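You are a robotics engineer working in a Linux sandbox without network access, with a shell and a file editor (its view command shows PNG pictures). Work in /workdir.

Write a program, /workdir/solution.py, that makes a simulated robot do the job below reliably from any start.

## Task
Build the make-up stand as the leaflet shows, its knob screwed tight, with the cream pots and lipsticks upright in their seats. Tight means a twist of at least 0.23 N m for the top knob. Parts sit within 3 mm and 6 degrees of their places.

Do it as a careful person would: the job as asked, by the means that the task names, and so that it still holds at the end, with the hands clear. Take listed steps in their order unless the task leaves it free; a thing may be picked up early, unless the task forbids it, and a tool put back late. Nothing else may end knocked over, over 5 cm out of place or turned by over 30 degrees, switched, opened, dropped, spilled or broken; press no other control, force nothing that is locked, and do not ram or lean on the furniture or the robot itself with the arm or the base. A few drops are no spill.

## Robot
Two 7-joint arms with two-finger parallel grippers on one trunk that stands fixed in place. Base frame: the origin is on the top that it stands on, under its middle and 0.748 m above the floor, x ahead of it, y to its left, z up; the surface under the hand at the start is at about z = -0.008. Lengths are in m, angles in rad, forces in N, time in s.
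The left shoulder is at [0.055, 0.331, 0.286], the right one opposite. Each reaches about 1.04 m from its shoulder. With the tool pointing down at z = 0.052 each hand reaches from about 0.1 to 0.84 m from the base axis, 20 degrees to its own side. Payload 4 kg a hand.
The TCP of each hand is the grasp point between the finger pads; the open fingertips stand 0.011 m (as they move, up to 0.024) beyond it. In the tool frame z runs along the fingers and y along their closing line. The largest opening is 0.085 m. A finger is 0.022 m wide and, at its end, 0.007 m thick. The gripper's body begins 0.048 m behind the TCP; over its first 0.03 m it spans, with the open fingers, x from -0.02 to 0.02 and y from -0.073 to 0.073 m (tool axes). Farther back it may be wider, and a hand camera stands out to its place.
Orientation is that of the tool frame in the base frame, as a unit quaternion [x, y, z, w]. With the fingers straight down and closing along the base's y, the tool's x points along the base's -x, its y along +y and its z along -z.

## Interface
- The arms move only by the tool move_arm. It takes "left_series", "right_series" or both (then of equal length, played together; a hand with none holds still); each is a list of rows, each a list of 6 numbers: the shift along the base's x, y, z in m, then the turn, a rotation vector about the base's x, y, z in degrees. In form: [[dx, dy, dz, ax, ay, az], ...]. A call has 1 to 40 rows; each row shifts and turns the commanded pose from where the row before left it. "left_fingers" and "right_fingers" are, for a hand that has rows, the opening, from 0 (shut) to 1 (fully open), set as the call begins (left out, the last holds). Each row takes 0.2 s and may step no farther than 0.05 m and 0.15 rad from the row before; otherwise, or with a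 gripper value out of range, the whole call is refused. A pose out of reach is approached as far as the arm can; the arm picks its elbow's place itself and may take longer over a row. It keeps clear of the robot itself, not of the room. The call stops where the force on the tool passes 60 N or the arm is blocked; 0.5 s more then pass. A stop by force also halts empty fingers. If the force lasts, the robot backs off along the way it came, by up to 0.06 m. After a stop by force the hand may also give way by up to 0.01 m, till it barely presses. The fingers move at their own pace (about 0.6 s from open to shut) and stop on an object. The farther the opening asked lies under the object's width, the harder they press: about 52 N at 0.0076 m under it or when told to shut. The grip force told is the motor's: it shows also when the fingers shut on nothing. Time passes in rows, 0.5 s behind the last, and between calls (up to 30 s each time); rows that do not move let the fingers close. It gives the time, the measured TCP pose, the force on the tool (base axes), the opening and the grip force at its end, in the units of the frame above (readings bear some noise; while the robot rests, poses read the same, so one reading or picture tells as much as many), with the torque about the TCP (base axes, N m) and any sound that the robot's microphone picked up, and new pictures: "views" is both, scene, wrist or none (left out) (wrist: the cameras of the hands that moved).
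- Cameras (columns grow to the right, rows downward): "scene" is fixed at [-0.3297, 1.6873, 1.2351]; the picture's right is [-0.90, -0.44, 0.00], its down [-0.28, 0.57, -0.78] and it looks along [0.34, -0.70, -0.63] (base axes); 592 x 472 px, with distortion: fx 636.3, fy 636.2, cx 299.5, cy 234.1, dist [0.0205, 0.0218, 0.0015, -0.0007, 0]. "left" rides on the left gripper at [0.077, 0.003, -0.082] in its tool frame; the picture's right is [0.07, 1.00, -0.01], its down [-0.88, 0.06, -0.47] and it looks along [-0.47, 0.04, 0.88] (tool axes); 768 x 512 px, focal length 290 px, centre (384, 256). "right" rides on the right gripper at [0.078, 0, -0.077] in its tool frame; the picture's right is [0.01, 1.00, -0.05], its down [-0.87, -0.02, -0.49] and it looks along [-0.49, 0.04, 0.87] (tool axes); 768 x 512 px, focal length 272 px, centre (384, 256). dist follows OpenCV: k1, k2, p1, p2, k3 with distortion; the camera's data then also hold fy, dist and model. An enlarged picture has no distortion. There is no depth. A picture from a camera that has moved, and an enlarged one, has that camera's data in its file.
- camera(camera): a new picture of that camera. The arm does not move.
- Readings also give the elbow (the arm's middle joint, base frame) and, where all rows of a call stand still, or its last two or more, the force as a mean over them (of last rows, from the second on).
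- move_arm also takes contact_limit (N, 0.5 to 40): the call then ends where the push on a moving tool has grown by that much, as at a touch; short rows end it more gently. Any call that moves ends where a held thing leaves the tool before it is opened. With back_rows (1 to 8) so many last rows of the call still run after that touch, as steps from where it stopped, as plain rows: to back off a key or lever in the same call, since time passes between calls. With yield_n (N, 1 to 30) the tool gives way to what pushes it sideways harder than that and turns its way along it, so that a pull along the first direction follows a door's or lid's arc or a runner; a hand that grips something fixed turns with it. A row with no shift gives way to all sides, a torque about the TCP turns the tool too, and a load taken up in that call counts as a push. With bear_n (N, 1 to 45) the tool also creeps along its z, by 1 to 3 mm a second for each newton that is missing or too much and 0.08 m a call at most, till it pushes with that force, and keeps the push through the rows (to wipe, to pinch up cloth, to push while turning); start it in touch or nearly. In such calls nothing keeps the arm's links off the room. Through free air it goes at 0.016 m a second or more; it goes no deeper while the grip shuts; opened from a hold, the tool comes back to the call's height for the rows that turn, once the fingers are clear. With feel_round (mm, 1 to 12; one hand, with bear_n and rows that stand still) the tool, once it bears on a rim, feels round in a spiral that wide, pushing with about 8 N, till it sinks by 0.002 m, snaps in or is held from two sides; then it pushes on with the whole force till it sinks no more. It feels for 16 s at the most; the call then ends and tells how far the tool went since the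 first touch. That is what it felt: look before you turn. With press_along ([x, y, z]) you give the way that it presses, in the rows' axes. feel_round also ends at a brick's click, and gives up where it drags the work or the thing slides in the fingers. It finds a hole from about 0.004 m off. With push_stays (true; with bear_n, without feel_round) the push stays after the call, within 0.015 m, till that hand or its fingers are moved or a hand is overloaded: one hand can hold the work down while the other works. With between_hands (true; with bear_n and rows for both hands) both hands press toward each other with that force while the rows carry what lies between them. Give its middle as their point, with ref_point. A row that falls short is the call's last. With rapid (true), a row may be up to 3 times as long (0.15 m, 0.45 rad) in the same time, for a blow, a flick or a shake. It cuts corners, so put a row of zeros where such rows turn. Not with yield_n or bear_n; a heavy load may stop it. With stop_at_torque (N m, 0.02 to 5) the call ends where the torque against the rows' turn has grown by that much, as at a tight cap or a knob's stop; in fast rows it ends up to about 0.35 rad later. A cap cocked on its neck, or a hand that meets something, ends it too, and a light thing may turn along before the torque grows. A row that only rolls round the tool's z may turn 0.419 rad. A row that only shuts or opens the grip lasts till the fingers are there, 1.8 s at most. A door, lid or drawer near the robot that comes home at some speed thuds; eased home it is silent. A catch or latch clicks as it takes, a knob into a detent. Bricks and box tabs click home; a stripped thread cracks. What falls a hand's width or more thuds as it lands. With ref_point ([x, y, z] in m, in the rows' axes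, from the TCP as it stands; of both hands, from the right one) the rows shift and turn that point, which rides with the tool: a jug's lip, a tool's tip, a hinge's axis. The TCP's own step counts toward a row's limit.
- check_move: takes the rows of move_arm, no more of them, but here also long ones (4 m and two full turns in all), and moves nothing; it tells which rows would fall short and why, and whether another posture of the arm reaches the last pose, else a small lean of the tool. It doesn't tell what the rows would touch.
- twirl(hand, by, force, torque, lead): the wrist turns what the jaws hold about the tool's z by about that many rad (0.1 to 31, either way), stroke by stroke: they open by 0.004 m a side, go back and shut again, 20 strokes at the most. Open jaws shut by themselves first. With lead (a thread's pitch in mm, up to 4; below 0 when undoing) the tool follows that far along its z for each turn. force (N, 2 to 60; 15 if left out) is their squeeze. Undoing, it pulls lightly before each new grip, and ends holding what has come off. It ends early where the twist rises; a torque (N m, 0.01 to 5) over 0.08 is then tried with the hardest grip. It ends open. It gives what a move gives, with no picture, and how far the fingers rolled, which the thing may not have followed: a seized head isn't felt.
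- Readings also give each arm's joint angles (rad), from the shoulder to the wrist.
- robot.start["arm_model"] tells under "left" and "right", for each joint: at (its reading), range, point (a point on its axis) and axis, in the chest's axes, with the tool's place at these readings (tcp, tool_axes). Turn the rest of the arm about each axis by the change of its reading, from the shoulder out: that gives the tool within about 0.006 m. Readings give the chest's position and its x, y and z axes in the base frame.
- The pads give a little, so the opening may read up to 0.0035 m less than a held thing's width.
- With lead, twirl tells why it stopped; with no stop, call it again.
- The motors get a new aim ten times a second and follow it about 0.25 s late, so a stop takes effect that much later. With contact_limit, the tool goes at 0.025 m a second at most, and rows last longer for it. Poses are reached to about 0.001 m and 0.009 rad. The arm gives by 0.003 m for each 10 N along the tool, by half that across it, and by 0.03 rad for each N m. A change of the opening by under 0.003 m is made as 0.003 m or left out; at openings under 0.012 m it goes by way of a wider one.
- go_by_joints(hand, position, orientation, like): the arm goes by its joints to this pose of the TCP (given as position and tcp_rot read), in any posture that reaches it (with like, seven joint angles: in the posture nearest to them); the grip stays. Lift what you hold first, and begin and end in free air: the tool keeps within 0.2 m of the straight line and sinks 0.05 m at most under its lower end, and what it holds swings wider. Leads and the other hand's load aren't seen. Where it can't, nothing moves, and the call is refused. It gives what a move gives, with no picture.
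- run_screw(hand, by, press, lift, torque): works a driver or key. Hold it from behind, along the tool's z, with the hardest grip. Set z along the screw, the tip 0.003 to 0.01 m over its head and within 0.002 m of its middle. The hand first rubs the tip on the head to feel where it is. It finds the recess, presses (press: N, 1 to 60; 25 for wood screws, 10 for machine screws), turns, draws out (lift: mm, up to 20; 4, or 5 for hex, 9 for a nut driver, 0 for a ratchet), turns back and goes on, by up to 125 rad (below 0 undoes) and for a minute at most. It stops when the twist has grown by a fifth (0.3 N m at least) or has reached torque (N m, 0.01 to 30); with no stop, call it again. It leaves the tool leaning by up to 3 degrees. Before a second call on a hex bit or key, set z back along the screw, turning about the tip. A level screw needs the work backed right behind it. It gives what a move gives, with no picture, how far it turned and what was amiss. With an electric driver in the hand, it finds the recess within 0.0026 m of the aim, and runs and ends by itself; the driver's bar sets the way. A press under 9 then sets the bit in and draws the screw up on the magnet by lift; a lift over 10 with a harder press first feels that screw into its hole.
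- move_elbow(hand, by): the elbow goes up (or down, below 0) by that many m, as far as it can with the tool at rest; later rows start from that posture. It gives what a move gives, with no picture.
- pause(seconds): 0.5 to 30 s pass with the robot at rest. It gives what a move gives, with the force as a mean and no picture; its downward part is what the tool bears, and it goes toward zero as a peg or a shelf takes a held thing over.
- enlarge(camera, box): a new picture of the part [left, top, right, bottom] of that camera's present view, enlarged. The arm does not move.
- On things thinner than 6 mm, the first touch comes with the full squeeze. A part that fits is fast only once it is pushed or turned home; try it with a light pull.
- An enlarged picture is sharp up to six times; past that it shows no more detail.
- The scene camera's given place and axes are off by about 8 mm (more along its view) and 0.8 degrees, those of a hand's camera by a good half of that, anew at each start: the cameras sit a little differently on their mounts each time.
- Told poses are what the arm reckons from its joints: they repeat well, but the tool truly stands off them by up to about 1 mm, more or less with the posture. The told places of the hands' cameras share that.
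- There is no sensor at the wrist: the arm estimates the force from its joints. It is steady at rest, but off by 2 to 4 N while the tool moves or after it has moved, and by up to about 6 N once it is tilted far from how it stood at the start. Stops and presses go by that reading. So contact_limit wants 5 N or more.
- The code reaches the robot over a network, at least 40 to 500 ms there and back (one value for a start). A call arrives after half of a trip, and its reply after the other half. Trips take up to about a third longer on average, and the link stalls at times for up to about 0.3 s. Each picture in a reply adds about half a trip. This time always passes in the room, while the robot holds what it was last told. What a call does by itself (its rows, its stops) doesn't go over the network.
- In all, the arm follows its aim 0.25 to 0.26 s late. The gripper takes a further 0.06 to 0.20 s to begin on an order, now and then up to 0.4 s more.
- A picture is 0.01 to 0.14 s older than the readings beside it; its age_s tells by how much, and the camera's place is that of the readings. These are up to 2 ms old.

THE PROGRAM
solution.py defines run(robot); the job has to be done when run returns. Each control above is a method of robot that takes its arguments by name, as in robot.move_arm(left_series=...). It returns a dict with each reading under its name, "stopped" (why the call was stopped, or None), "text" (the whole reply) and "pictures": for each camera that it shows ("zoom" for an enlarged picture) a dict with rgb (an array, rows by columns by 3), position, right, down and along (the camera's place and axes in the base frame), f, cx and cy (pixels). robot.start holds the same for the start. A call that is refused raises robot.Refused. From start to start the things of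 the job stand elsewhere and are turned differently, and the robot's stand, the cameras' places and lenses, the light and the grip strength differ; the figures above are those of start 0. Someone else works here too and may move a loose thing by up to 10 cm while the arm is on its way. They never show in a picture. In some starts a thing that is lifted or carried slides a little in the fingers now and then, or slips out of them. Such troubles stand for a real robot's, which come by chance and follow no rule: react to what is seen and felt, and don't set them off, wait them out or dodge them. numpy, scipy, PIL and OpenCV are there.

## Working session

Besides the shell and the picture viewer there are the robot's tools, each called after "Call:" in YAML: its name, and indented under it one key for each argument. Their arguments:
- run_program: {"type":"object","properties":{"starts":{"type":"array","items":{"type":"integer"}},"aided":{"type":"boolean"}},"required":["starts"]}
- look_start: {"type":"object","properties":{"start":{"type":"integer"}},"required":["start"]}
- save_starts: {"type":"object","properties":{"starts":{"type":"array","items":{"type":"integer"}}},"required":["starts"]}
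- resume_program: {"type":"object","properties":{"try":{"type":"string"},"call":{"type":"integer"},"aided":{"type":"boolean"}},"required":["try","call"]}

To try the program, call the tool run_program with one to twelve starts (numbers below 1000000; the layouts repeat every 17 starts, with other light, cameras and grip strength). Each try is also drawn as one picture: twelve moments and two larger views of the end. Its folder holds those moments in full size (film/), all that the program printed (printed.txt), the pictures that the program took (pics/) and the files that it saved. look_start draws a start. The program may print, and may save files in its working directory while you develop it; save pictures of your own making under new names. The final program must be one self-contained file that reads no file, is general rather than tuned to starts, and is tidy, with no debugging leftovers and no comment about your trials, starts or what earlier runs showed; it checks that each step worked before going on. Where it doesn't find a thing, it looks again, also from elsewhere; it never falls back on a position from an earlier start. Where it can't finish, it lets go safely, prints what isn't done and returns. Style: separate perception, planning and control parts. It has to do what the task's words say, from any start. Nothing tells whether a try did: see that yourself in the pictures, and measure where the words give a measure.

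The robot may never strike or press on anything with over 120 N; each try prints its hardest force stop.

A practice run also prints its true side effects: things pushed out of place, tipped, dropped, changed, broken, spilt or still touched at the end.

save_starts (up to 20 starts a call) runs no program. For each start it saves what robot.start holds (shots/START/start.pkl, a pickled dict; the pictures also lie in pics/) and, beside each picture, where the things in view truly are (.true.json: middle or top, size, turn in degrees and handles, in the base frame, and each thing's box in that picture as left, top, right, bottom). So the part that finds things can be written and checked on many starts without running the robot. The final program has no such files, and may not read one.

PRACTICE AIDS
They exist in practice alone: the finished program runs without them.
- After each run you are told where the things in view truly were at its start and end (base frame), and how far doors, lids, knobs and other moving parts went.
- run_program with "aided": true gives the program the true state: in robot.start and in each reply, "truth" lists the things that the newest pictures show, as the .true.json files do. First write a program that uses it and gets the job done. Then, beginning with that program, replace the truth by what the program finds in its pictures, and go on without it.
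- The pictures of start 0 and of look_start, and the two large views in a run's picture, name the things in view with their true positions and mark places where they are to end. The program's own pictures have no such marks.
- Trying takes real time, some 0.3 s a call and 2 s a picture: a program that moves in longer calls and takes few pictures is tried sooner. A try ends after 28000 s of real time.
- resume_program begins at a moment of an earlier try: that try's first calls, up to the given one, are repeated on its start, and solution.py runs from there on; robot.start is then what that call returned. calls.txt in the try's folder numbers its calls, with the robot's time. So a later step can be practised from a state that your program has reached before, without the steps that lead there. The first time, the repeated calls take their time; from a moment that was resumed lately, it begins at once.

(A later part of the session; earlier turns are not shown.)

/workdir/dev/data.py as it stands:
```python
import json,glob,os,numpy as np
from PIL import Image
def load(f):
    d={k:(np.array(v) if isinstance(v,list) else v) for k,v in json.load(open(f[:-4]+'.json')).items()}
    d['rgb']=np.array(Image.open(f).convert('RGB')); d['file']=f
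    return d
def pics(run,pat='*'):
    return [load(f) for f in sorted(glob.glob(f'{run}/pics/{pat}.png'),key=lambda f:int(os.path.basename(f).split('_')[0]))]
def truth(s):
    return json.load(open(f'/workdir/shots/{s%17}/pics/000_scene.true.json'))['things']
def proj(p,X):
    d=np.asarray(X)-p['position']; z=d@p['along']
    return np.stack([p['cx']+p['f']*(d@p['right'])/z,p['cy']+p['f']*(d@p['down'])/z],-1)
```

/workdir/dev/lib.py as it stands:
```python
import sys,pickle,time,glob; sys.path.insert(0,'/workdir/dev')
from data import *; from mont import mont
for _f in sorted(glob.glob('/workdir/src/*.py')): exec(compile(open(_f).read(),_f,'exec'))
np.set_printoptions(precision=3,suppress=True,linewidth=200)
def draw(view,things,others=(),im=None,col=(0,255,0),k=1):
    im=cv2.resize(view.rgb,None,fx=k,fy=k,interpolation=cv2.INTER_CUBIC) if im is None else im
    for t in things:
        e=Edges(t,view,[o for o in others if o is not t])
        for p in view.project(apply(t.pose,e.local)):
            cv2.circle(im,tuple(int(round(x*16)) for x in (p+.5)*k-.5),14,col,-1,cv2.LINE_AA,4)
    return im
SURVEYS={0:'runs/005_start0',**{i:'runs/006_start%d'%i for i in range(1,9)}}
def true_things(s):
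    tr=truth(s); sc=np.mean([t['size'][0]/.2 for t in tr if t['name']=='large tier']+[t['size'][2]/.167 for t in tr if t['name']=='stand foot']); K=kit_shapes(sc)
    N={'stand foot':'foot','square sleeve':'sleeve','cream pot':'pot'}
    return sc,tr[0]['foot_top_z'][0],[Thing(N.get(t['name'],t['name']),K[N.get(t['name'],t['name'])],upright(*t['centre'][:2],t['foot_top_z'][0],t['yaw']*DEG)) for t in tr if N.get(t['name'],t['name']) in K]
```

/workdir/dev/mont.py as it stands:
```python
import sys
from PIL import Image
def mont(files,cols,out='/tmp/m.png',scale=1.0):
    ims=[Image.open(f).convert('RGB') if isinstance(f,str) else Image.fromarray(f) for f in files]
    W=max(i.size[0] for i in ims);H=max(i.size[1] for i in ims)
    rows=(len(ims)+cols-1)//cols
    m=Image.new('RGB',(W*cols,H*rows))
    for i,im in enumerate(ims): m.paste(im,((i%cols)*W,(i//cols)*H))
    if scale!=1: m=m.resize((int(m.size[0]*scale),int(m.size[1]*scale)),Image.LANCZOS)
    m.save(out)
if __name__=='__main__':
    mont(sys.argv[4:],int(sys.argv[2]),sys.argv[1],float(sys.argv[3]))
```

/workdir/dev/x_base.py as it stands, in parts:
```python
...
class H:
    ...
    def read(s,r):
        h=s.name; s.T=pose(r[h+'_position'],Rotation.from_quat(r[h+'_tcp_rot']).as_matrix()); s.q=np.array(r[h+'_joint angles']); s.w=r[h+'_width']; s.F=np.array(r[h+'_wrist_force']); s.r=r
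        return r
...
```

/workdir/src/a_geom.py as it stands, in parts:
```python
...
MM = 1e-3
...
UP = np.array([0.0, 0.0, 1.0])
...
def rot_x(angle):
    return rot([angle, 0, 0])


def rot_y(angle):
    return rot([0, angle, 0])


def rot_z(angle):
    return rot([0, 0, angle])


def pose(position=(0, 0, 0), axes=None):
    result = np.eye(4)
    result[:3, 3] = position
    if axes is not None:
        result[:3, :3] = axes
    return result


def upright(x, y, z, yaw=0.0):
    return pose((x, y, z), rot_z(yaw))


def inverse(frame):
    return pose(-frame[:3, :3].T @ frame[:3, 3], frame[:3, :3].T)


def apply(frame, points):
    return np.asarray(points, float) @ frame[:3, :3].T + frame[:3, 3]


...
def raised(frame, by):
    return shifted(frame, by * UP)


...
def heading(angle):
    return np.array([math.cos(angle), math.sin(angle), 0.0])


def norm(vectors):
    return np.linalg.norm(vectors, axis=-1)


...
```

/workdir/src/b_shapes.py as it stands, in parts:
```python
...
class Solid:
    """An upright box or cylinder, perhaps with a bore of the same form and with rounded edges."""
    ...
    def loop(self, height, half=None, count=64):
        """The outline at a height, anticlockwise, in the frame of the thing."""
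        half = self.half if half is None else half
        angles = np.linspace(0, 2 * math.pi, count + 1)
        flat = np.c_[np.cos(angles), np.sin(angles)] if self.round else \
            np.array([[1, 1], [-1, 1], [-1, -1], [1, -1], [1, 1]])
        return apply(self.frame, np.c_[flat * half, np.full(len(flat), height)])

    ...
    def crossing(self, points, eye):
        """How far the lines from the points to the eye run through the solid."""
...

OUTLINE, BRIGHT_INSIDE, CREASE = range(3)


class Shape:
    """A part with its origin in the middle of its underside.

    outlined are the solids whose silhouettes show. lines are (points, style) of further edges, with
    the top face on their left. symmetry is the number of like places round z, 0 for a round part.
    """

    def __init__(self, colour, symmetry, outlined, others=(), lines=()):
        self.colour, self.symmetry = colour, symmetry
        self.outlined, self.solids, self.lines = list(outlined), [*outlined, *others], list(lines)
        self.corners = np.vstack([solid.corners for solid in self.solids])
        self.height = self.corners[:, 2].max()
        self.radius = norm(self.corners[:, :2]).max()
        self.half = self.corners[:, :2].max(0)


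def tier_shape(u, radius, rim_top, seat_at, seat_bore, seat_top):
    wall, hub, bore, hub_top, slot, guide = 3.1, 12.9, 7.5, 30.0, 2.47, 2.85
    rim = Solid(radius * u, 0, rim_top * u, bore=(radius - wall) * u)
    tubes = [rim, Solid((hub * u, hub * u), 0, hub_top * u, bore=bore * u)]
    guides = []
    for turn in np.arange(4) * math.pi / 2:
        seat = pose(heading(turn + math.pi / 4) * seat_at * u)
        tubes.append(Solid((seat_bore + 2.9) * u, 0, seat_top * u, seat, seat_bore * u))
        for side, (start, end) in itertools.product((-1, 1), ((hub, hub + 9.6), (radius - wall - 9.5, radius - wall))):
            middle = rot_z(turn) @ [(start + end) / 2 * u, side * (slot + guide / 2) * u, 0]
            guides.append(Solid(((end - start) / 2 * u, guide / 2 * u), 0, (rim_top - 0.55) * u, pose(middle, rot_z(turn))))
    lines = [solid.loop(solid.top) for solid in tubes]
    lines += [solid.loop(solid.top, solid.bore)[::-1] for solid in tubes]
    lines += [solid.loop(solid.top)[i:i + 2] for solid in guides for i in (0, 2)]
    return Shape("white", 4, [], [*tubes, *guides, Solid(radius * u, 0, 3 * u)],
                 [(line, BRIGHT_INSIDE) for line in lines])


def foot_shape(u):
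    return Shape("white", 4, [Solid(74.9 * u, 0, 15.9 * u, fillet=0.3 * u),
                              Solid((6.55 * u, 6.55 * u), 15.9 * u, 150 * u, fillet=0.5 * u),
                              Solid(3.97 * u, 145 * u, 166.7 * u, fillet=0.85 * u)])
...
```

View /tmp/m.png

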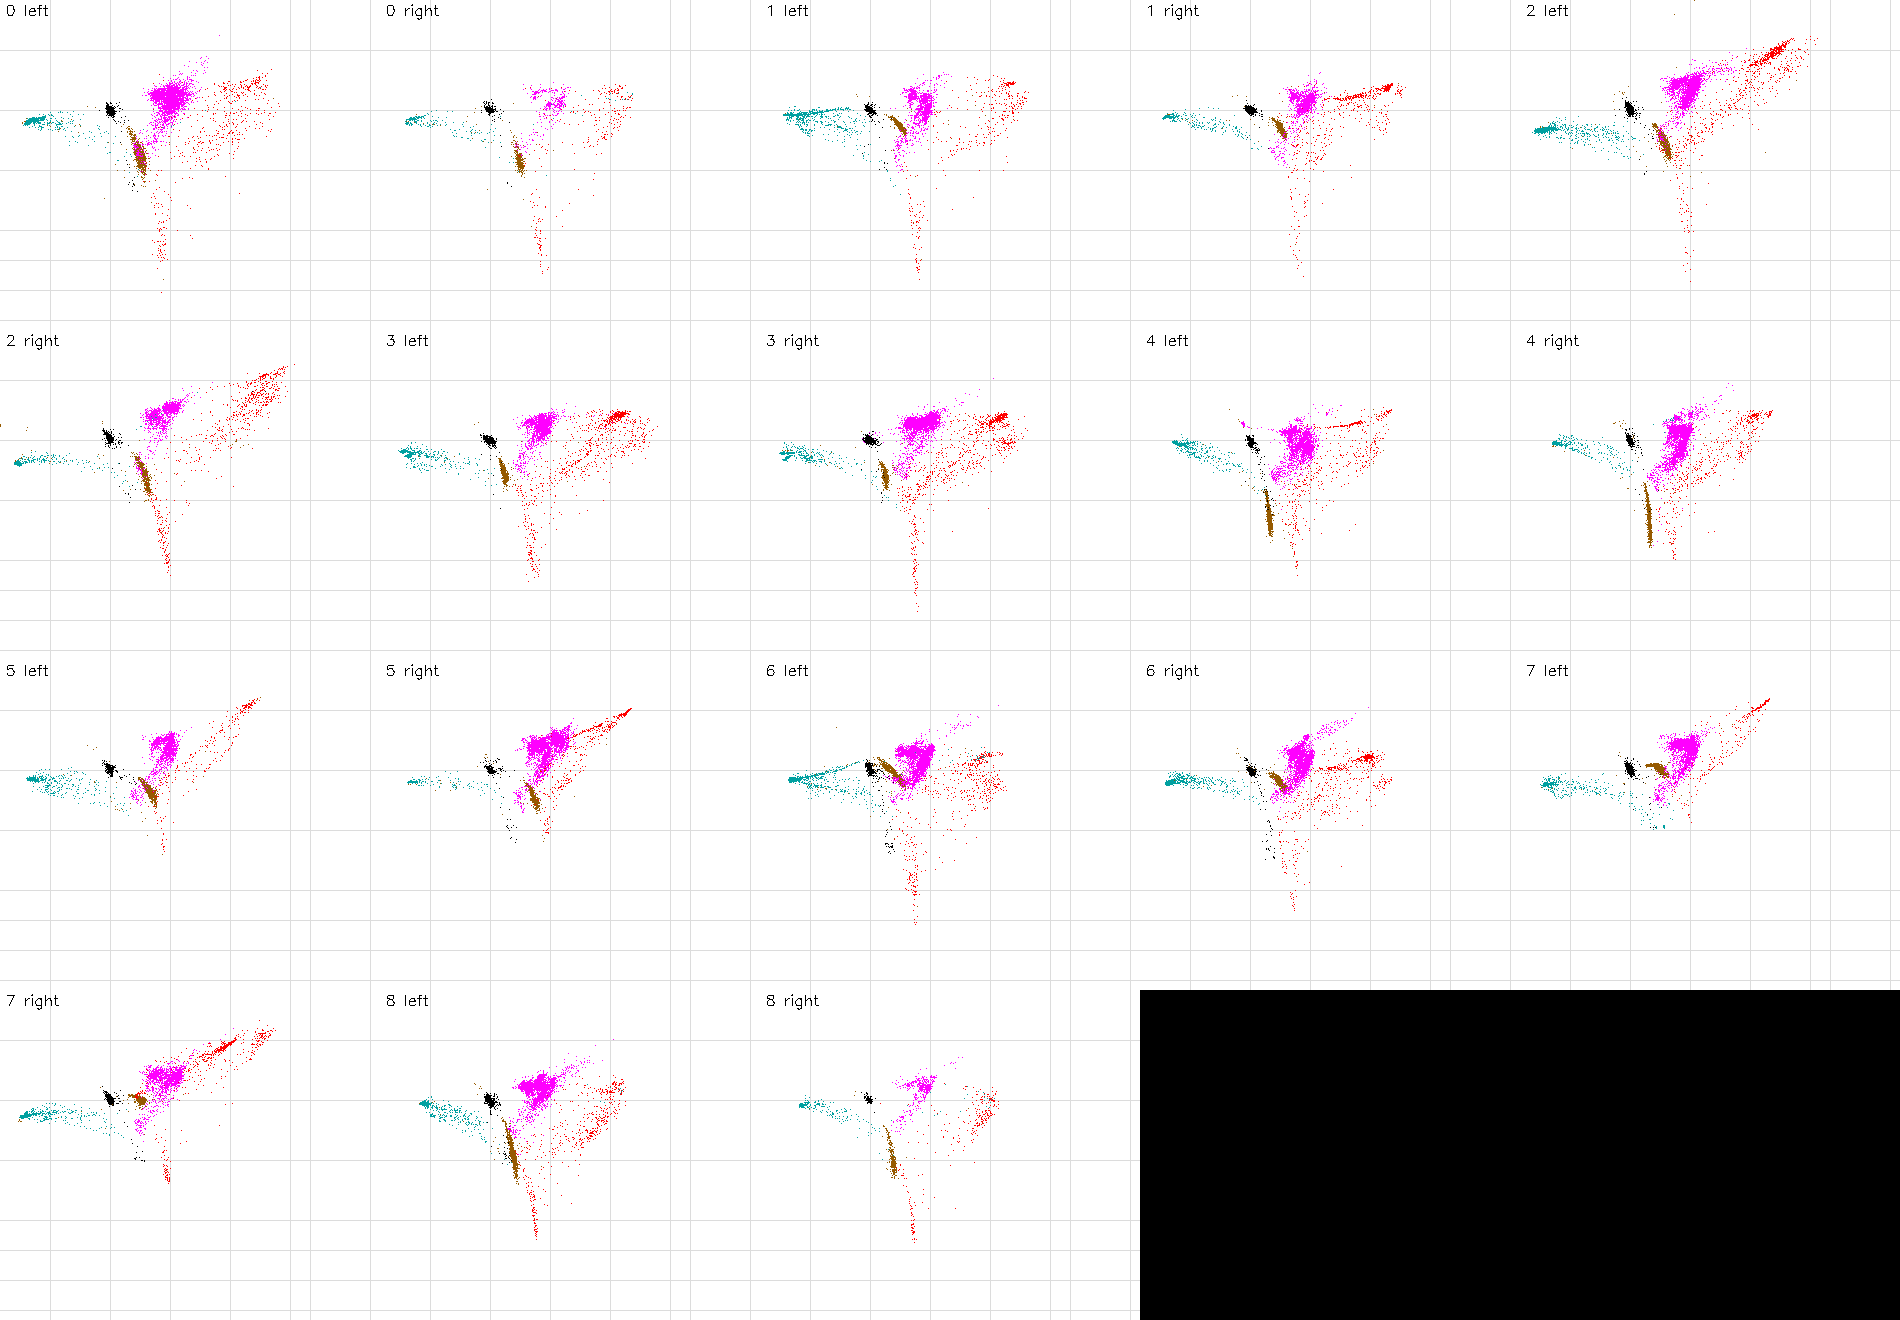

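Call:
save_starts:
  starts: [100,101,102,103,104,105,106,107,108,109,110,111,112,113,114,115,116,117,118,119]

```text
shots/100: start.pkl, pics/000_scene.true.json, pics/000_right.true.json, pics/000_left.true.json
shots/101: start.pkl, pics/000_scene.true.json, pics/000_right.true.json, pics/000_left.true.json
shots/102: start.pkl, pics/000_scene.true.json, pics/000_right.true.json, pics/000_left.true.json
shots/103: start.pkl, pics/000_scene.true.json, pics/000_right.true.json, pics/000_left.true.json
shots/104: start.pkl, pics/000_scene.true.json, pics/000_right.true.json, pics/000_left.true.json
shots/105: start.pkl, pics/000_scene.true.json, pics/000_right.true.json, pics/000_left.true.json
shots/106: start.pkl, pics/000_scene.true.json, pics/000_right.true.json, pics/000_left.true.json
shots/107: start.pkl, pics/000_scene.true.json, pics/000_right.true.json, pics/000_left.true.json
shots/108: start.pkl, pics/000_scene.true.json, pics/000_right.true.json, pics/000_left.true.json
shots/109: start.pkl, pics/000_scene.true.json, pics/000_right.true.json, pics/000_left.true.json
shots/110: start.pkl, pics/000_scene.true.json, pics/000_right.true.json, pics/000_left.true.json
shots/111: start.pkl, pics/000_scene.true.json, pics/000_right.true.json, pics/000_left.true.json
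shots/112: start.pkl, pics/000_scene.true.json, pics/000_right.true.json, pics/000_left.true.json
shots/113: start.pkl, pics/000_scene.true.json, pics/000_right.true.json, pics/000_left.true.json
shots/114: start.pkl, pics/000_scene.true.json, pics/000_right.true.json, pics/000_left.true.json
shots/115: start.pkl, pics/000_scene.true.json, pics/000_right.true.json, pics/000_left.true.json
shots/116: start.pkl, pics/000_scene.true.json, pics/000_right.true.json, pics/000_left.true.json
shots/117: start.pkl, pics/000_scene.true.json, pics/000_right.true.json, pics/000_left.true.json
shots/118: start.pkl, pics/000_scene.true.json, pics/000_right.true.json, pics/000_left.true.json
shots/119: start.pkl, pics/000_scene.true.json, pics/000_right.true.json, pics/000_left.true.json
```

Call:
save_starts:
  starts: [120,121,122,123,124,125,126,127,128,129,130,131,132,133,134,135,136,137,138,139]

```text
shots/120: start.pkl, pics/000_scene.true.json, pics/000_right.true.json, pics/000_left.true.json
shots/121: start.pkl, pics/000_scene.true.json, pics/000_right.true.json, pics/000_left.true.json
shots/122: start.pkl, pics/000_scene.true.json, pics/000_right.true.json, pics/000_left.true.json
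shots/123: start.pkl, pics/000_scene.true.json, pics/000_right.true.json, pics/000_left.true.json
shots/124: start.pkl, pics/000_scene.true.json, pics/000_right.true.json, pics/000_left.true.json
shots/125: start.pkl, pics/000_scene.true.json, pics/000_right.true.json, pics/000_left.true.json
shots/126: start.pkl, pics/000_scene.true.json, pics/000_right.true.json, pics/000_left.true.json
shots/127: start.pkl, pics/000_scene.true.json, pics/000_right.true.json, pics/000_left.true.json
shots/128: start.pkl, pics/000_scene.true.json, pics/000_right.true.json, pics/000_left.true.json
shots/129: start.pkl, pics/000_scene.true.json, pics/000_right.true.json, pics/000_left.true.json
shots/130: start.pkl, pics/000_scene.true.json, pics/000_right.true.json, pics/000_left.true.json
shots/131: start.pkl, pics/000_scene.true.json, pics/000_right.true.json, pics/000_left.true.json
shots/132: start.pkl, pics/000_scene.true.json, pics/000_right.true.json, pics/000_left.true.json
shots/133: start.pkl, pics/000_scene.true.json, pics/000_right.true.json, pics/000_left.true.json
shots/134: start.pkl, pics/000_scene.true.json, pics/000_right.true.json, pics/000_left.true.json
shots/135: start.pkl, pics/000_scene.true.json, pics/000_right.true.json, pics/000_left.true.json
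shots/136: start.pkl, pics/000_scene.true.json, pics/000_right.true.json, pics/000_left.true.json
shots/137: start.pkl, pics/000_scene.true.json, pics/000_right.true.json, pics/000_left.true.json
shots/138: start.pkl, pics/000_scene.true.json, pics/000_right.true.json, pics/000_left.true.json
shots/139: start.pkl, pics/000_scene.true.json, pics/000_right.true.json, pics/000_left.true.json
```

```bash
cd /workdir && python dev/mont.py /tmp/m.png 7 0.35 shots/1[0-3][0-9]/pics/000_right.png; python - <<'E'
import pickle,numpy as np
for s in range(100,140):
    d=pickle.load(open(f'/workdir/shots/{s}/start.pkl','rb'))
    if s%17 in (0,6,8,12): print(s,s%17,np.round(d['left_position'],2),np.round(d['right_position'],2),np.round(d['left_tcp_rot'],1),np.round(d['right_tcp_rot'],1))
E
```

```text
102 0 [0.06 0.68 0.34] [0.37 0.04 0.34] [-0.  1.  0.  0.] [-0.  1.  0.  0.]
108 6 [ 0.54 -0.    0.33] [ 0.39 -0.49  0.29] [0. 1. 0. 0.] [0. 1. 0. 0.]
110 8 [0.06 0.68 0.33] [0.37 0.05 0.33] [ 0.  1. -0.  0.] [-0.  1. -0. -0.]
114 12 [0.5  0.21 0.28] [ 0.44 -0.12  0.29] [-0.  1.  0.  0.] [0. 1. 0. 0.]
119 0 [0.06 0.68 0.33] [0.38 0.   0.28] [ 0.  1.  0. -0.] [0. 1. 0. 0.]
125 6 [ 0.38 -0.02  0.34] [ 0.4  -0.56  0.35] [-0.  1. -0. -0.] [0. 1. 0. 0.]
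127 8 [0.07 0.68 0.33] [0.38 0.01 0.31] [0. 1. 0. 0.] [0. 1. 0. 0.]
131 12 [0.47 0.27 0.26] [ 0.43 -0.17  0.34] [-0.  1.  0.  0.] [-0.  1.  0.  0.]
136 0 [0.06 0.67 0.35] [0.38 0.   0.29] [-0.  1. -0. -0.] [0. 1. 0. 0.]
```

View /tmp/m.png

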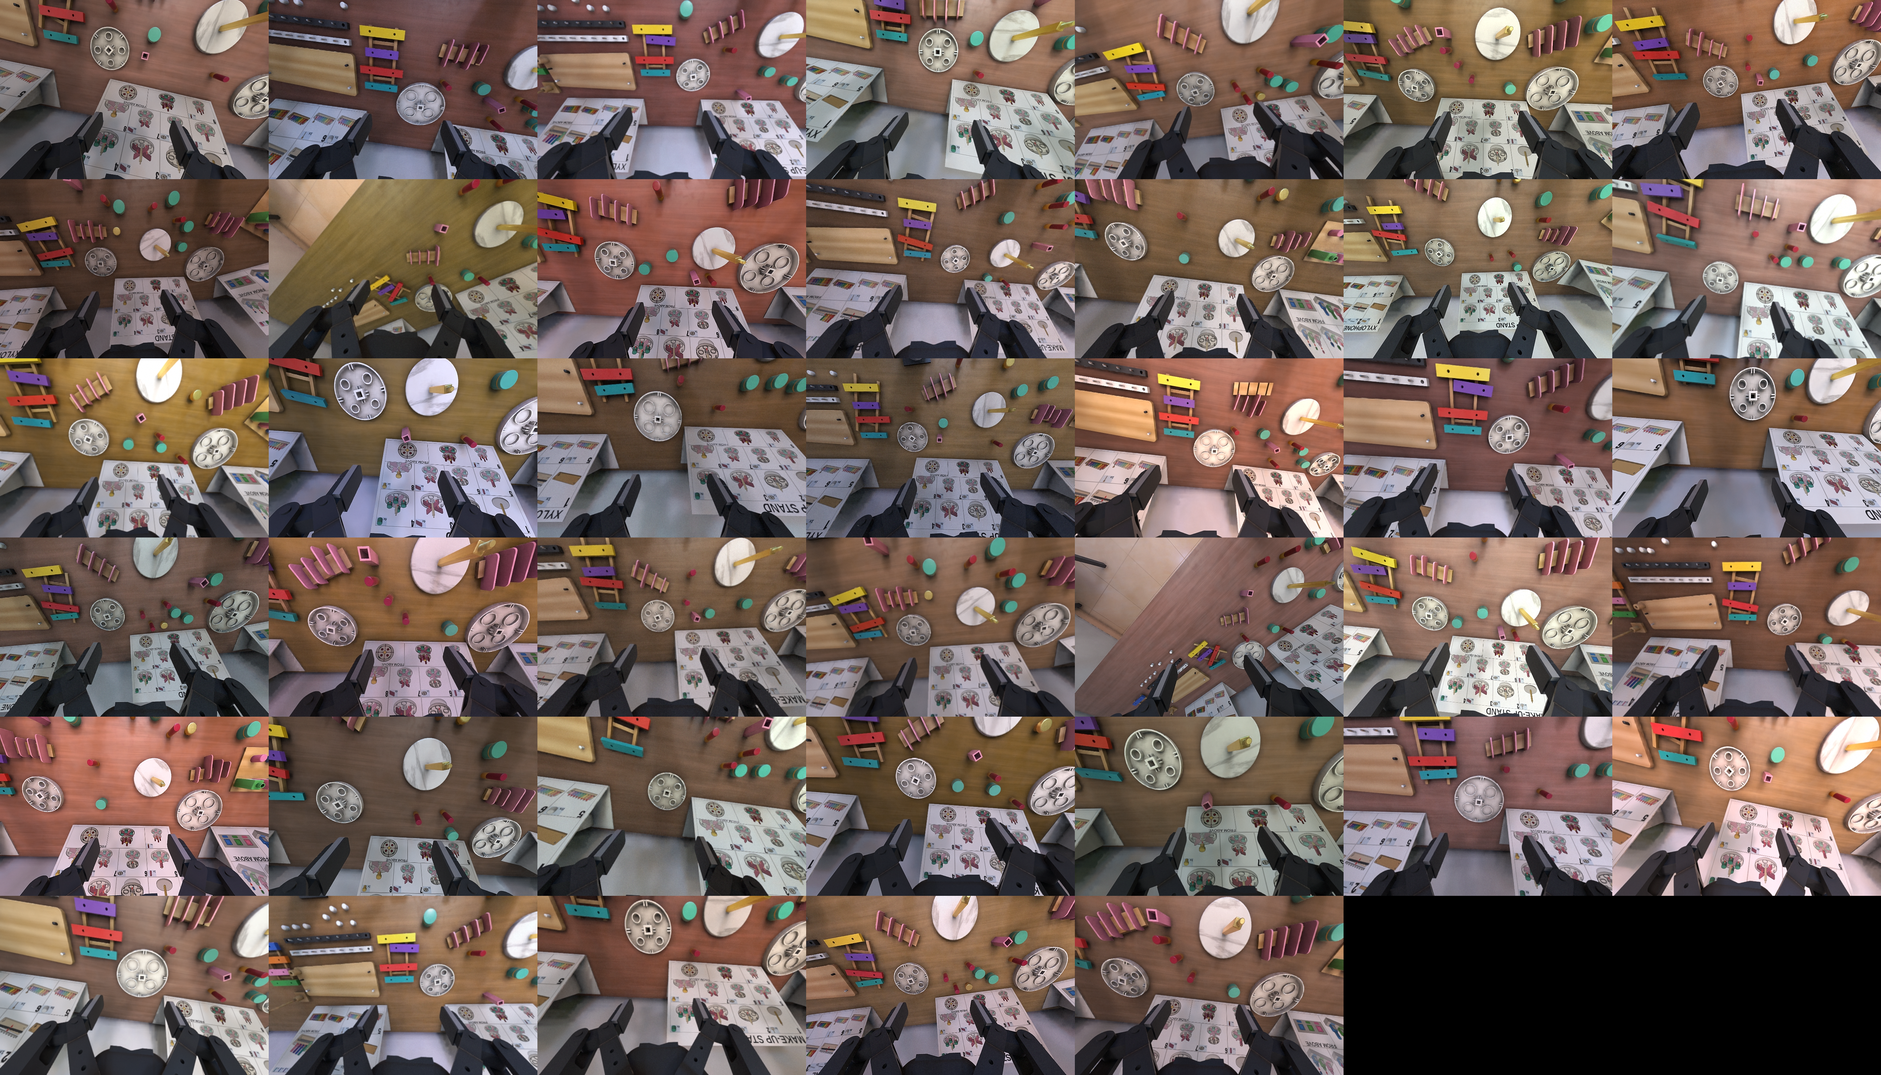

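```bash
cd /workdir && cat > dev/t_diff.py <<'E'
import json,sys,glob,numpy as np
def T(s): 
    return json.load(open(f'/workdir/shots/{s}/pics/000_scene.true.json'))['things']
for s in range(int(sys.argv[1]),int(sys.argv[2])):
    a,b=T(s),T(s%17)
    for t in a:
        same=[u for u in b if u['name']==t['name']]
        d=min([np.abs(np.array(u['centre'])-t['centre']).max() for u in same]+[9])
        if (d>.0015 and ('divider' in t['name'] or d<.03)) or t['tilt']>7 or not same: print(s,s%17,t['name'],t['centre'],t['yaw'],t['tilt'],t['foot_top_z'],round(d,3))
E
python dev/t_diff.py 100 140; python dev/mont.py /tmp/m.png 2 1 shots/{118,101}/pics/000_right.png
```

```text
100 15 long divider [0.34, 0.154, 0.017] -12.0 0 [-0.003, 0.037] 0.098
100 15 short divider [0.337, 0.19, 0.013] -12.0 0 [-0.003, 0.029] 0.031
109 7 short divider [0.285, -0.285, 0.017] -16.0 0 [0.0, 0.034] 0.006
117 15 long divider [0.34, 0.154, 0.017] -12.0 0 [-0.003, 0.037] 0.098
117 15 short divider [0.337, 0.19, 0.013] -12.0 0 [-0.003, 0.029] 0.031
118 16 long divider [0.304, 0.238, 0.016] -8.0 4 [-0.007, 0.039] 0.003
118 16 long divider [0.342, 0.726, 0.019] -35.0 0 [-0.002, 0.039] 0.029
118 16 long divider [0.325, 0.695, 0.019] -34.0 0 [-0.002, 0.039] 0.06
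118 16 short divider [0.31, 0.272, 0.01] -8.0 0 [-0.007, 0.026] 0.012
118 16 short divider [0.382, 0.784, 0.015] -35.0 0 [-0.002, 0.031] 0.051
118 16 short divider [0.3, 0.203, 0.01] -8.0 0 [-0.007, 0.026] 0.005
118 16 short divider [0.296, 0.169, 0.012] -9.0 6 [-0.007, 0.032] 0.034
128 9 long divider [0.315, 0.349, 0.015] 2.0 0 [-0.005, 0.034] 0.034
128 9 long divider [0.3, 0.314, 0.014] 2.0 7 [-0.01, 0.038] 0.023
128 9 short divider [0.214, -0.269, 0.011] -8.0 0 [-0.005, 0.027] 0.034
134 15 long divider [0.34, 0.154, 0.017] -12.0 0 [-0.003, 0.037] 0.098
134 15 short divider [0.337, 0.19, 0.013] -12.0 0 [-0.003, 0.029] 0.031
```

View /tmp/m.png

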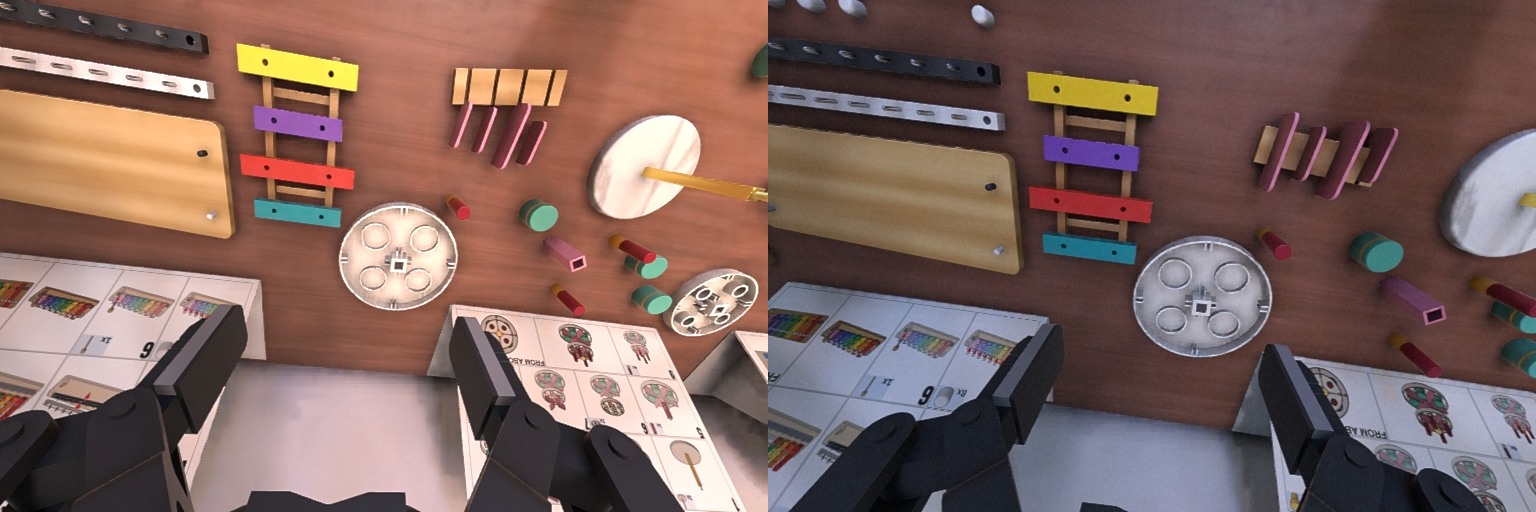

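Call:
save_starts:
  starts: [140,141,142,143,144,145,146,147,148,149,150,151,152,153,154,155,156,157,158,159]

```text
shots/140: start.pkl, pics/000_scene.true.json, pics/000_right.true.json, pics/000_left.true.json
shots/141: start.pkl, pics/000_scene.true.json, pics/000_right.true.json, pics/000_left.true.json
shots/142: start.pkl, pics/000_scene.true.json, pics/000_right.true.json, pics/000_left.true.json
shots/143: start.pkl, pics/000_scene.true.json, pics/000_right.true.json, pics/000_left.true.json
shots/144: start.pkl, pics/000_scene.true.json, pics/000_right.true.json, pics/000_left.true.json
shots/145: start.pkl, pics/000_scene.true.json, pics/000_right.true.json, pics/000_left.true.json
shots/146: start.pkl, pics/000_scene.true.json, pics/000_right.true.json, pics/000_left.true.json
shots/147: start.pkl, pics/000_scene.true.json, pics/000_right.true.json, pics/000_left.true.json
shots/148: start.pkl, pics/000_scene.true.json, pics/000_right.true.json, pics/000_left.true.json
shots/149: start.pkl, pics/000_scene.true.json, pics/000_right.true.json, pics/000_left.true.json
shots/150: start.pkl, pics/000_scene.true.json, pics/000_right.true.json, pics/000_left.true.json
shots/151: start.pkl, pics/000_scene.true.json, pics/000_right.true.json, pics/000_left.true.json
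shots/152: start.pkl, pics/000_scene.true.json, pics/000_right.true.json, pics/000_left.true.json
shots/153: start.pkl, pics/000_scene.true.json, pics/000_right.true.json, pics/000_left.true.json
shots/154: start.pkl, pics/000_scene.true.json, pics/000_right.true.json, pics/000_left.true.json
shots/155: start.pkl, pics/000_scene.true.json, pics/000_right.true.json, pics/000_left.true.json
shots/156: start.pkl, pics/000_scene.true.json, pics/000_right.true.json, pics/000_left.true.json
shots/157: start.pkl, pics/000_scene.true.json, pics/000_right.true.json, pics/000_left.true.json
shots/158: start.pkl, pics/000_scene.true.json, pics/000_right.true.json, pics/000_left.true.json
shots/159: start.pkl, pics/000_scene.true.json, pics/000_right.true.json, pics/000_left.true.json
```

Call:
save_starts:
  starts: [160,161,162,163,164,165,166,167,168,169,170,171,172,173,174,175,176,177,178,179]

```text
shots/160: start.pkl, pics/000_scene.true.json, pics/000_right.true.json, pics/000_left.true.json
shots/161: start.pkl, pics/000_scene.true.json, pics/000_right.true.json, pics/000_left.true.json
shots/162: start.pkl, pics/000_scene.true.json, pics/000_right.true.json, pics/000_left.true.json
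shots/163: start.pkl, pics/000_scene.true.json, pics/000_right.true.json, pics/000_left.true.json
shots/164: start.pkl, pics/000_scene.true.json, pics/000_right.true.json, pics/000_left.true.json
shots/165: start.pkl, pics/000_scene.true.json, pics/000_right.true.json, pics/000_left.true.json
shots/166: start.pkl, pics/000_scene.true.json, pics/000_right.true.json, pics/000_left.true.json
shots/167: start.pkl, pics/000_scene.true.json, pics/000_right.true.json, pics/000_left.true.json
shots/168: start.pkl, pics/000_scene.true.json, pics/000_right.true.json, pics/000_left.true.json
shots/169: start.pkl, pics/000_scene.true.json, pics/000_right.true.json, pics/000_left.true.json
shots/170: start.pkl, pics/000_scene.true.json, pics/000_right.true.json, pics/000_left.true.json
shots/171: start.pkl, pics/000_scene.true.json, pics/000_right.true.json, pics/000_left.true.json
shots/172: start.pkl, pics/000_scene.true.json, pics/000_right.true.json, pics/000_left.true.json
shots/173: start.pkl, pics/000_scene.true.json, pics/000_right.true.json, pics/000_left.true.json
shots/174: start.pkl, pics/000_scene.true.json, pics/000_right.true.json, pics/000_left.true.json
shots/175: start.pkl, pics/000_scene.true.json, pics/000_right.true.json, pics/000_left.true.json
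shots/176: start.pkl, pics/000_scene.true.json, pics/000_right.true.json, pics/000_left.true.json
shots/177: start.pkl, pics/000_scene.true.json, pics/000_right.true.json, pics/000_left.true.json
shots/178: start.pkl, pics/000_scene.true.json, pics/000_right.true.json, pics/000_left.true.json
shots/179: start.pkl, pics/000_scene.true.json, pics/000_right.true.json, pics/000_left.true.json
```

Call:
save_starts:
  starts: [180,181,182,183,184,185,186,187,188,189,190,191,192,193,194,195,196,197,198,199]

```text
shots/180: start.pkl, pics/000_scene.true.json, pics/000_right.true.json, pics/000_left.true.json
shots/181: start.pkl, pics/000_scene.true.json, pics/000_right.true.json, pics/000_left.true.json
shots/182: start.pkl, pics/000_scene.true.json, pics/000_right.true.json, pics/000_left.true.json
shots/183: start.pkl, pics/000_scene.true.json, pics/000_right.true.json, pics/000_left.true.json
shots/184: start.pkl, pics/000_scene.true.json, pics/000_right.true.json, pics/000_left.true.json
shots/185: start.pkl, pics/000_scene.true.json, pics/000_right.true.json, pics/000_left.true.json
shots/186: start.pkl, pics/000_scene.true.json, pics/000_right.true.json, pics/000_left.true.json
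shots/187: start.pkl, pics/000_scene.true.json, pics/000_right.true.json, pics/000_left.true.json
shots/188: start.pkl, pics/000_scene.true.json, pics/000_right.true.json, pics/000_left.true.json
shots/189: start.pkl, pics/000_scene.true.json, pics/000_right.true.json, pics/000_left.true.json
shots/190: start.pkl, pics/000_scene.true.json, pics/000_right.true.json, pics/000_left.true.json
shots/191: start.pkl, pics/000_scene.true.json, pics/000_right.true.json, pics/000_left.true.json
shots/192: start.pkl, pics/000_scene.true.json, pics/000_right.true.json, pics/000_left.true.json
shots/193: start.pkl, pics/000_scene.true.json, pics/000_right.true.json, pics/000_left.true.json
shots/194: start.pkl, pics/000_scene.true.json, pics/000_right.true.json, pics/000_left.true.json
shots/195: start.pkl, pics/000_scene.true.json, pics/000_right.true.json, pics/000_left.true.json
shots/196: start.pkl, pics/000_scene.true.json, pics/000_right.true.json, pics/000_left.true.json
shots/197: start.pkl, pics/000_scene.true.json, pics/000_right.true.json, pics/000_left.true.json
shots/198: start.pkl, pics/000_scene.true.json, pics/000_right.true.json, pics/000_left.true.json
shots/199: start.pkl, pics/000_scene.true.json, pics/000_right.true.json, pics/000_left.true.json
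```

```bash
cd /workdir && cat > dev/t_diff.py <<'E'
import json,sys,glob,numpy as np
for s in range(100,200):
    seen=set(); out=[]
    z=json.load(open(f'/workdir/shots/{s%17}/pics/000_scene.true.json'))['things'][0]['foot_top_z'][0]
    for c in ('scene','left','right'):
        for t in json.load(open(f'/workdir/shots/{s}/pics/000_{c}.true.json'))['things']:
            k=tuple(t['centre'])
            if k in seen: continue
            seen.add(k); h=round((t['foot_top_z'][0]-z)*1e3)
            if t['name'] not in('stand foot','large tier','small tier','square sleeve','long divider','short divider','cream pot','lipstick'): continue
            if t['tilt']>1 or abs(h-(5 if 'divider' in t['name'] else 0))>1: out.append('%s t%d h%d'%(t['name'][:5],t['tilt'],h))
    if out: print(s,s%17,*out,end=' | ')
E
python dev/t_diff.py
```

```text
110 8 long  t7 h-1 long  t7 h-1 long  t7 h-1 long  t7 h-1 | 114 12 short t5 h5 | 118 16 long  t4 h0 short t0 h0 short t0 h0 short t6 h0 | 127 8 long  t7 h-1 long  t7 h-1 long  t7 h-1 long  t7 h-1 | 128 9 long  t7 h0 | 131 12 short t6 h5 | 144 8 long  t7 h-1 long  t7 h-1 long  t7 h-1 long  t7 h-1 | 145 9 long  t7 h0 | 148 12 short t5 h5 | 161 8 long  t7 h-1 long  t7 h-1 long  t7 h-1 long  t7 h-1 | 165 12 short t7 h5 | 178 8 long  t7 h-1 long  t7 h-1 long  t7 h-1 long  t7 h-1 | 179 9 long  t7 h0 | 182 12 short t6 h5 | 195 8 long  t7 h-1 long  t7 h-1 long  t7 h-1 long  t7 h-1 | 196 9 long  t3 h5 | 199 12 short t6 h5 | 
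```

```bash
cd /workdir
python - <<'E'
s=open('/workdir/src/b_shapes.py').read()
a=s.index('OUTLINE, BRIGHT_INSIDE'); 
new='''OUTLINE, BRIGHT_INSIDE, CREASE = range(3)


class Shape:
    """A part with its origin in the middle of its underside.

    outlined are the solids whose silhouettes show. lines are (points, style) of further edges, with
    the top face on their left. patch are the corners of what shows its colour. symmetry is the number
    of like places round z, 0 for a round part. tipped are the turns in which it may come to lie.
    """

    def __init__(self, colour, symmetry, outlined, others=(), lines=(), patch=None, tipped=()):
        self.colour, self.symmetry = colour, symmetry
        self.outlined, self.solids, self.lines = list(outlined), [*outlined, *others], list(lines)
        self.corners = np.vstack([solid.corners for solid in self.solids])
        self.patch = self.solids[0].corners if patch is None else patch
        self.height = self.corners[:, 2].max()
        self.radius = norm(self.corners[:, :2]).max()
        self.half = self.corners[:, :2].max(0)
        self.rests = [pose(-axes[:, 2] * [1, 1, 0] * self.height / 2 - UP * (self.corners @ axes[2]).min(), axes)
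                      for axes in (np.eye(3), *tipped)]


ON_SIDE, ON_FACE, ON_HEAD = rot_y(math.pi / 2), rot_x(math.pi / 2), rot_y(math.pi)

# Sizes in mm that several parts share.
FOOT_TOP, POST_TOP, STUD_TOP = 17.0, 150.0, 166.7
TIER_FLOOR, TIER_WALL, HUB_HALF, HUB_TOP, BORE_HALF, SLEEVE_TOP = 4.0, 3.1, 12.9, 30.0, 7.5, 75.0


def tier_shape(u, radius, rim_top, seat_at, seat_bore, seat_top):
    """A tier, with the poses of what stands in its slots and seats."""
    inside, slot_half, guide = radius - TIER_WALL, 2.47, 2.85
    quarters = np.arange(4) * math.pi / 2
    seats = [pose(heading(turn + math.pi / 4) * seat_at * u, rot_z(turn + math.pi / 4)) for turn in quarters]
    tubes = [Solid(radius * u, 0, rim_top * u, bore=inside * u),
             Solid((HUB_HALF * u, HUB_HALF * u), 0, HUB_TOP * u, bore=BORE_HALF * u),
             *(Solid((seat_bore + 2.9) * u, 0, seat_top * u, seat, seat_bore * u) for seat in seats)]
    guides = []
    for turn, side, middle in itertools.product(quarters, (-1, 1), (HUB_HALF + 4.8, inside - 4.8)):
        frame = upright(0, 0, 0, turn) @ pose((middle * u, side * (slot_half + guide / 2) * u, 0))
        guides.append(Solid((4.8 * u, guide / 2 * u), 0, (rim_top - 0.55) * u, frame))
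    lines = [solid.loop(solid.top) for solid in tubes]
    lines += [solid.loop(solid.top, solid.bore)[::-1] for solid in tubes]
    lines += [solid.loop(solid.top)[i:i + 2] for solid in guides for i in (0, 2)]
    shape = Shape("white", 4, [], [*tubes, *guides, Solid(radius * u, 0, TIER_FLOOR * u)],
                  [(line, BRIGHT_INSIDE) for line in lines])
    shape.seats = [raised(seat, TIER_FLOOR * u) for seat in seats]
    shape.slots = [upright(0, 0, TIER_FLOOR * u, turn) @ pose(((HUB_HALF + inside) / 2 * u, 0, 0)) for turn in quarters]
    return shape


def foot_shape(u):
    return Shape("white", 4, [Solid(74.9 * u, 0, 15.9 * u, fillet=0.3 * u),
                              Solid((6.55 * u, 6.55 * u), FOOT_TOP * u, POST_TOP * u, fillet=0.5 * u),
                              Solid(3.97 * u, (POST_TOP - 5) * u, STUD_TOP * u, fillet=0.85 * u)])


def divider_shape(u, half, height):
    thick, corner = 1.92, 9.7
    plate = Solid((half * u, thick * u), 0, height * u)
    bend = np.linspace(0, math.pi / 2, 7)
    side = np.r_[[[half, 0]], np.c_[half - corner * (1 - np.cos(bend)), height - corner * (1 - np.sin(bend))]]
    plate.corners = np.array([[x * i, thick * j, z] for x, z in side for i in (-1, 1) for j in (-1, 1)]) * u
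    top = plate.loop(plate.top, plate.half - [corner * u, 0])
    return Shape("pink", 2, [plate], lines=[(top[i:i + 2], CREASE) for i in (0, 2)], tipped=[ON_FACE])


def sleeve_shape(u):
    tube = Solid((10.9 * u, 10.9 * u), 0, SLEEVE_TOP * u, bore=BORE_HALF * u)
    return Shape("pink", 4, [tube], lines=[(tube.loop(tube.top, tube.bore)[::-1], BRIGHT_INSIDE)], tipped=[ON_SIDE])


def pot_shape(u):
    jar = Solid(21.2 * u, 0, 38.3 * u, fillet=2.6 * u)
    return Shape("teal", 0, [jar], lines=[(jar.loop(z * u), OUTLINE) for z in (25.5, 27.5)],
                 patch=Solid(21.2 * u, 20 * u, jar.top).corners, tipped=[ON_SIDE, ON_HEAD])


def lipstick_shape(u):
    case, cap = Solid(9.95 * u, 0, 72 * u, fillet=1.7 * u), Solid(9.95 * u, 24.4 * u, 72 * u)
    return Shape("red", 0, [case], lines=[(cap.loop(cap.bottom), OUTLINE)], patch=cap.corners, tipped=[ON_SIDE])


def knob_shape(u):
    return Shape("gold", 0, [Solid(15.65 * u, 17.1 * u, 33.1 * u, fillet=3 * u), Solid(10.4 * u, 0, 21 * u)],
                 tipped=[ON_SIDE, ON_HEAD])


def kit_shapes(scale):
    """The parts' shapes. Their sizes above are in mm, and scale is how much larger this kit is."""
    u = scale * MM
    return {"foot": foot_shape(u),
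            "large tier": tier_shape(u, radius=100, rim_top=21.6, seat_at=57.95, seat_bore=21.95, seat_top=11.45),
            "small tier": tier_shape(u, radius=75, rim_top=19.6, seat_at=47, seat_bore=10.75, seat_top=19.5),
            "long divider": divider_shape(u, half=41.25, height=41.8),
            "short divider": divider_shape(u, half=28.9, height=34),
            "sleeve": sleeve_shape(u), "pot": pot_shape(u), "lipstick": lipstick_shape(u), "knob": knob_shape(u)}


class Thing:
    """A part at a pose."""

    def __init__(self, kind, shape, frame):
        self.kind, self.shape, self.pose = kind, shape, frame

    @property
    def middle(self):
        return apply(self.pose, UP * self.shape.height / 2)

    @property
    def corners(self):
        return apply(self.pose, self.shape.corners)

    def at(self, frame):
        return Thing(self.kind, self.shape, frame)

    def distance(self, points):
        local = apply(inverse(self.pose), points)
        return np.min([solid.distance(local) for solid in self.shape.solids], axis=0)

    def hides(self, points, eye, owners=None):
        """Which points it hides from the eye. A point is not hidden by the solid that owns it."""
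        back = inverse(self.pose)
        points, eye = apply(back, points), apply(back, eye)
        hidden = np.zeros(len(points), bool)
        for index, solid in enumerate(self.shape.solids):
            hidden |= (solid.crossing(points, eye) > 0.8 * MM) & (owners != index)
        return hidden


def finger_reach(width):
    """How far the fingertips stand beyond the TCP at an opening."""
    return math.sqrt(0.0575 ** 2 - (width / 2 - 0.0057) ** 2) - 0.033


def hand_shape(width, pad=0.0):
    """What a hand's camera sees of the gripper at an opening, in the tool's frame and thickened by pad."""
    def block(half_x, inner, outer, back, front, side, lean=0.0):
        frame = pose((0, side * (inner + outer) / 2, (back + front) / 2), rot_x(side * lean))
        half_z = (front - back) / 2 / math.cos(lean) + pad
        return Solid((half_x + pad, (outer - inner) / 2 + pad), -half_z, half_z, frame)

    half, tip = width / 2, finger_reach(width)
    solids = [Solid(0.038 + pad, -0.14, -0.1), block(0.02, -0.042, 0.042, -0.1, -0.06, 1),
              block(0.017, -0.022, 0.022, -0.07, -0.047, 1)]
    for side in (-1, 1):
        solids += [block(0.011, half, half + 0.007, tip - 0.0375, tip, side),
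                   block(0.008, half + 0.003, half + 0.013, tip - 0.04, tip - 0.006, side),
                   block(0.014, half + 0.003, half + 0.031, tip - 0.057, tip - 0.037, side)]
        lean = math.atan2(0.0057 - half, tip + 0.033)
        solids += [block(0.0195, half / 2 + 0.003, half / 2 + 0.017, -0.078, tip - 0.038, side, lean),
                   block(0.014, half / 2 + 0.017, half / 2 + 0.05, -0.085, tip - 0.05, side, lean + 0.45)]
    return Shape("black", 1, [], solids)


'''
open('/workdir/src/b_shapes.py','w').write(s[:a]+new)
E
python - <<'E'
import sys; sys.path.insert(0,'/workdir/dev')
from lib import *
S=pickle.load(open('/workdir/runs/007_start12/shots.pkl','rb'))
mont([s['rgb'] for s in S if s['tag'] in('foot','post')][:6],3,scale=.7)
E
```

```text
(no output)
```

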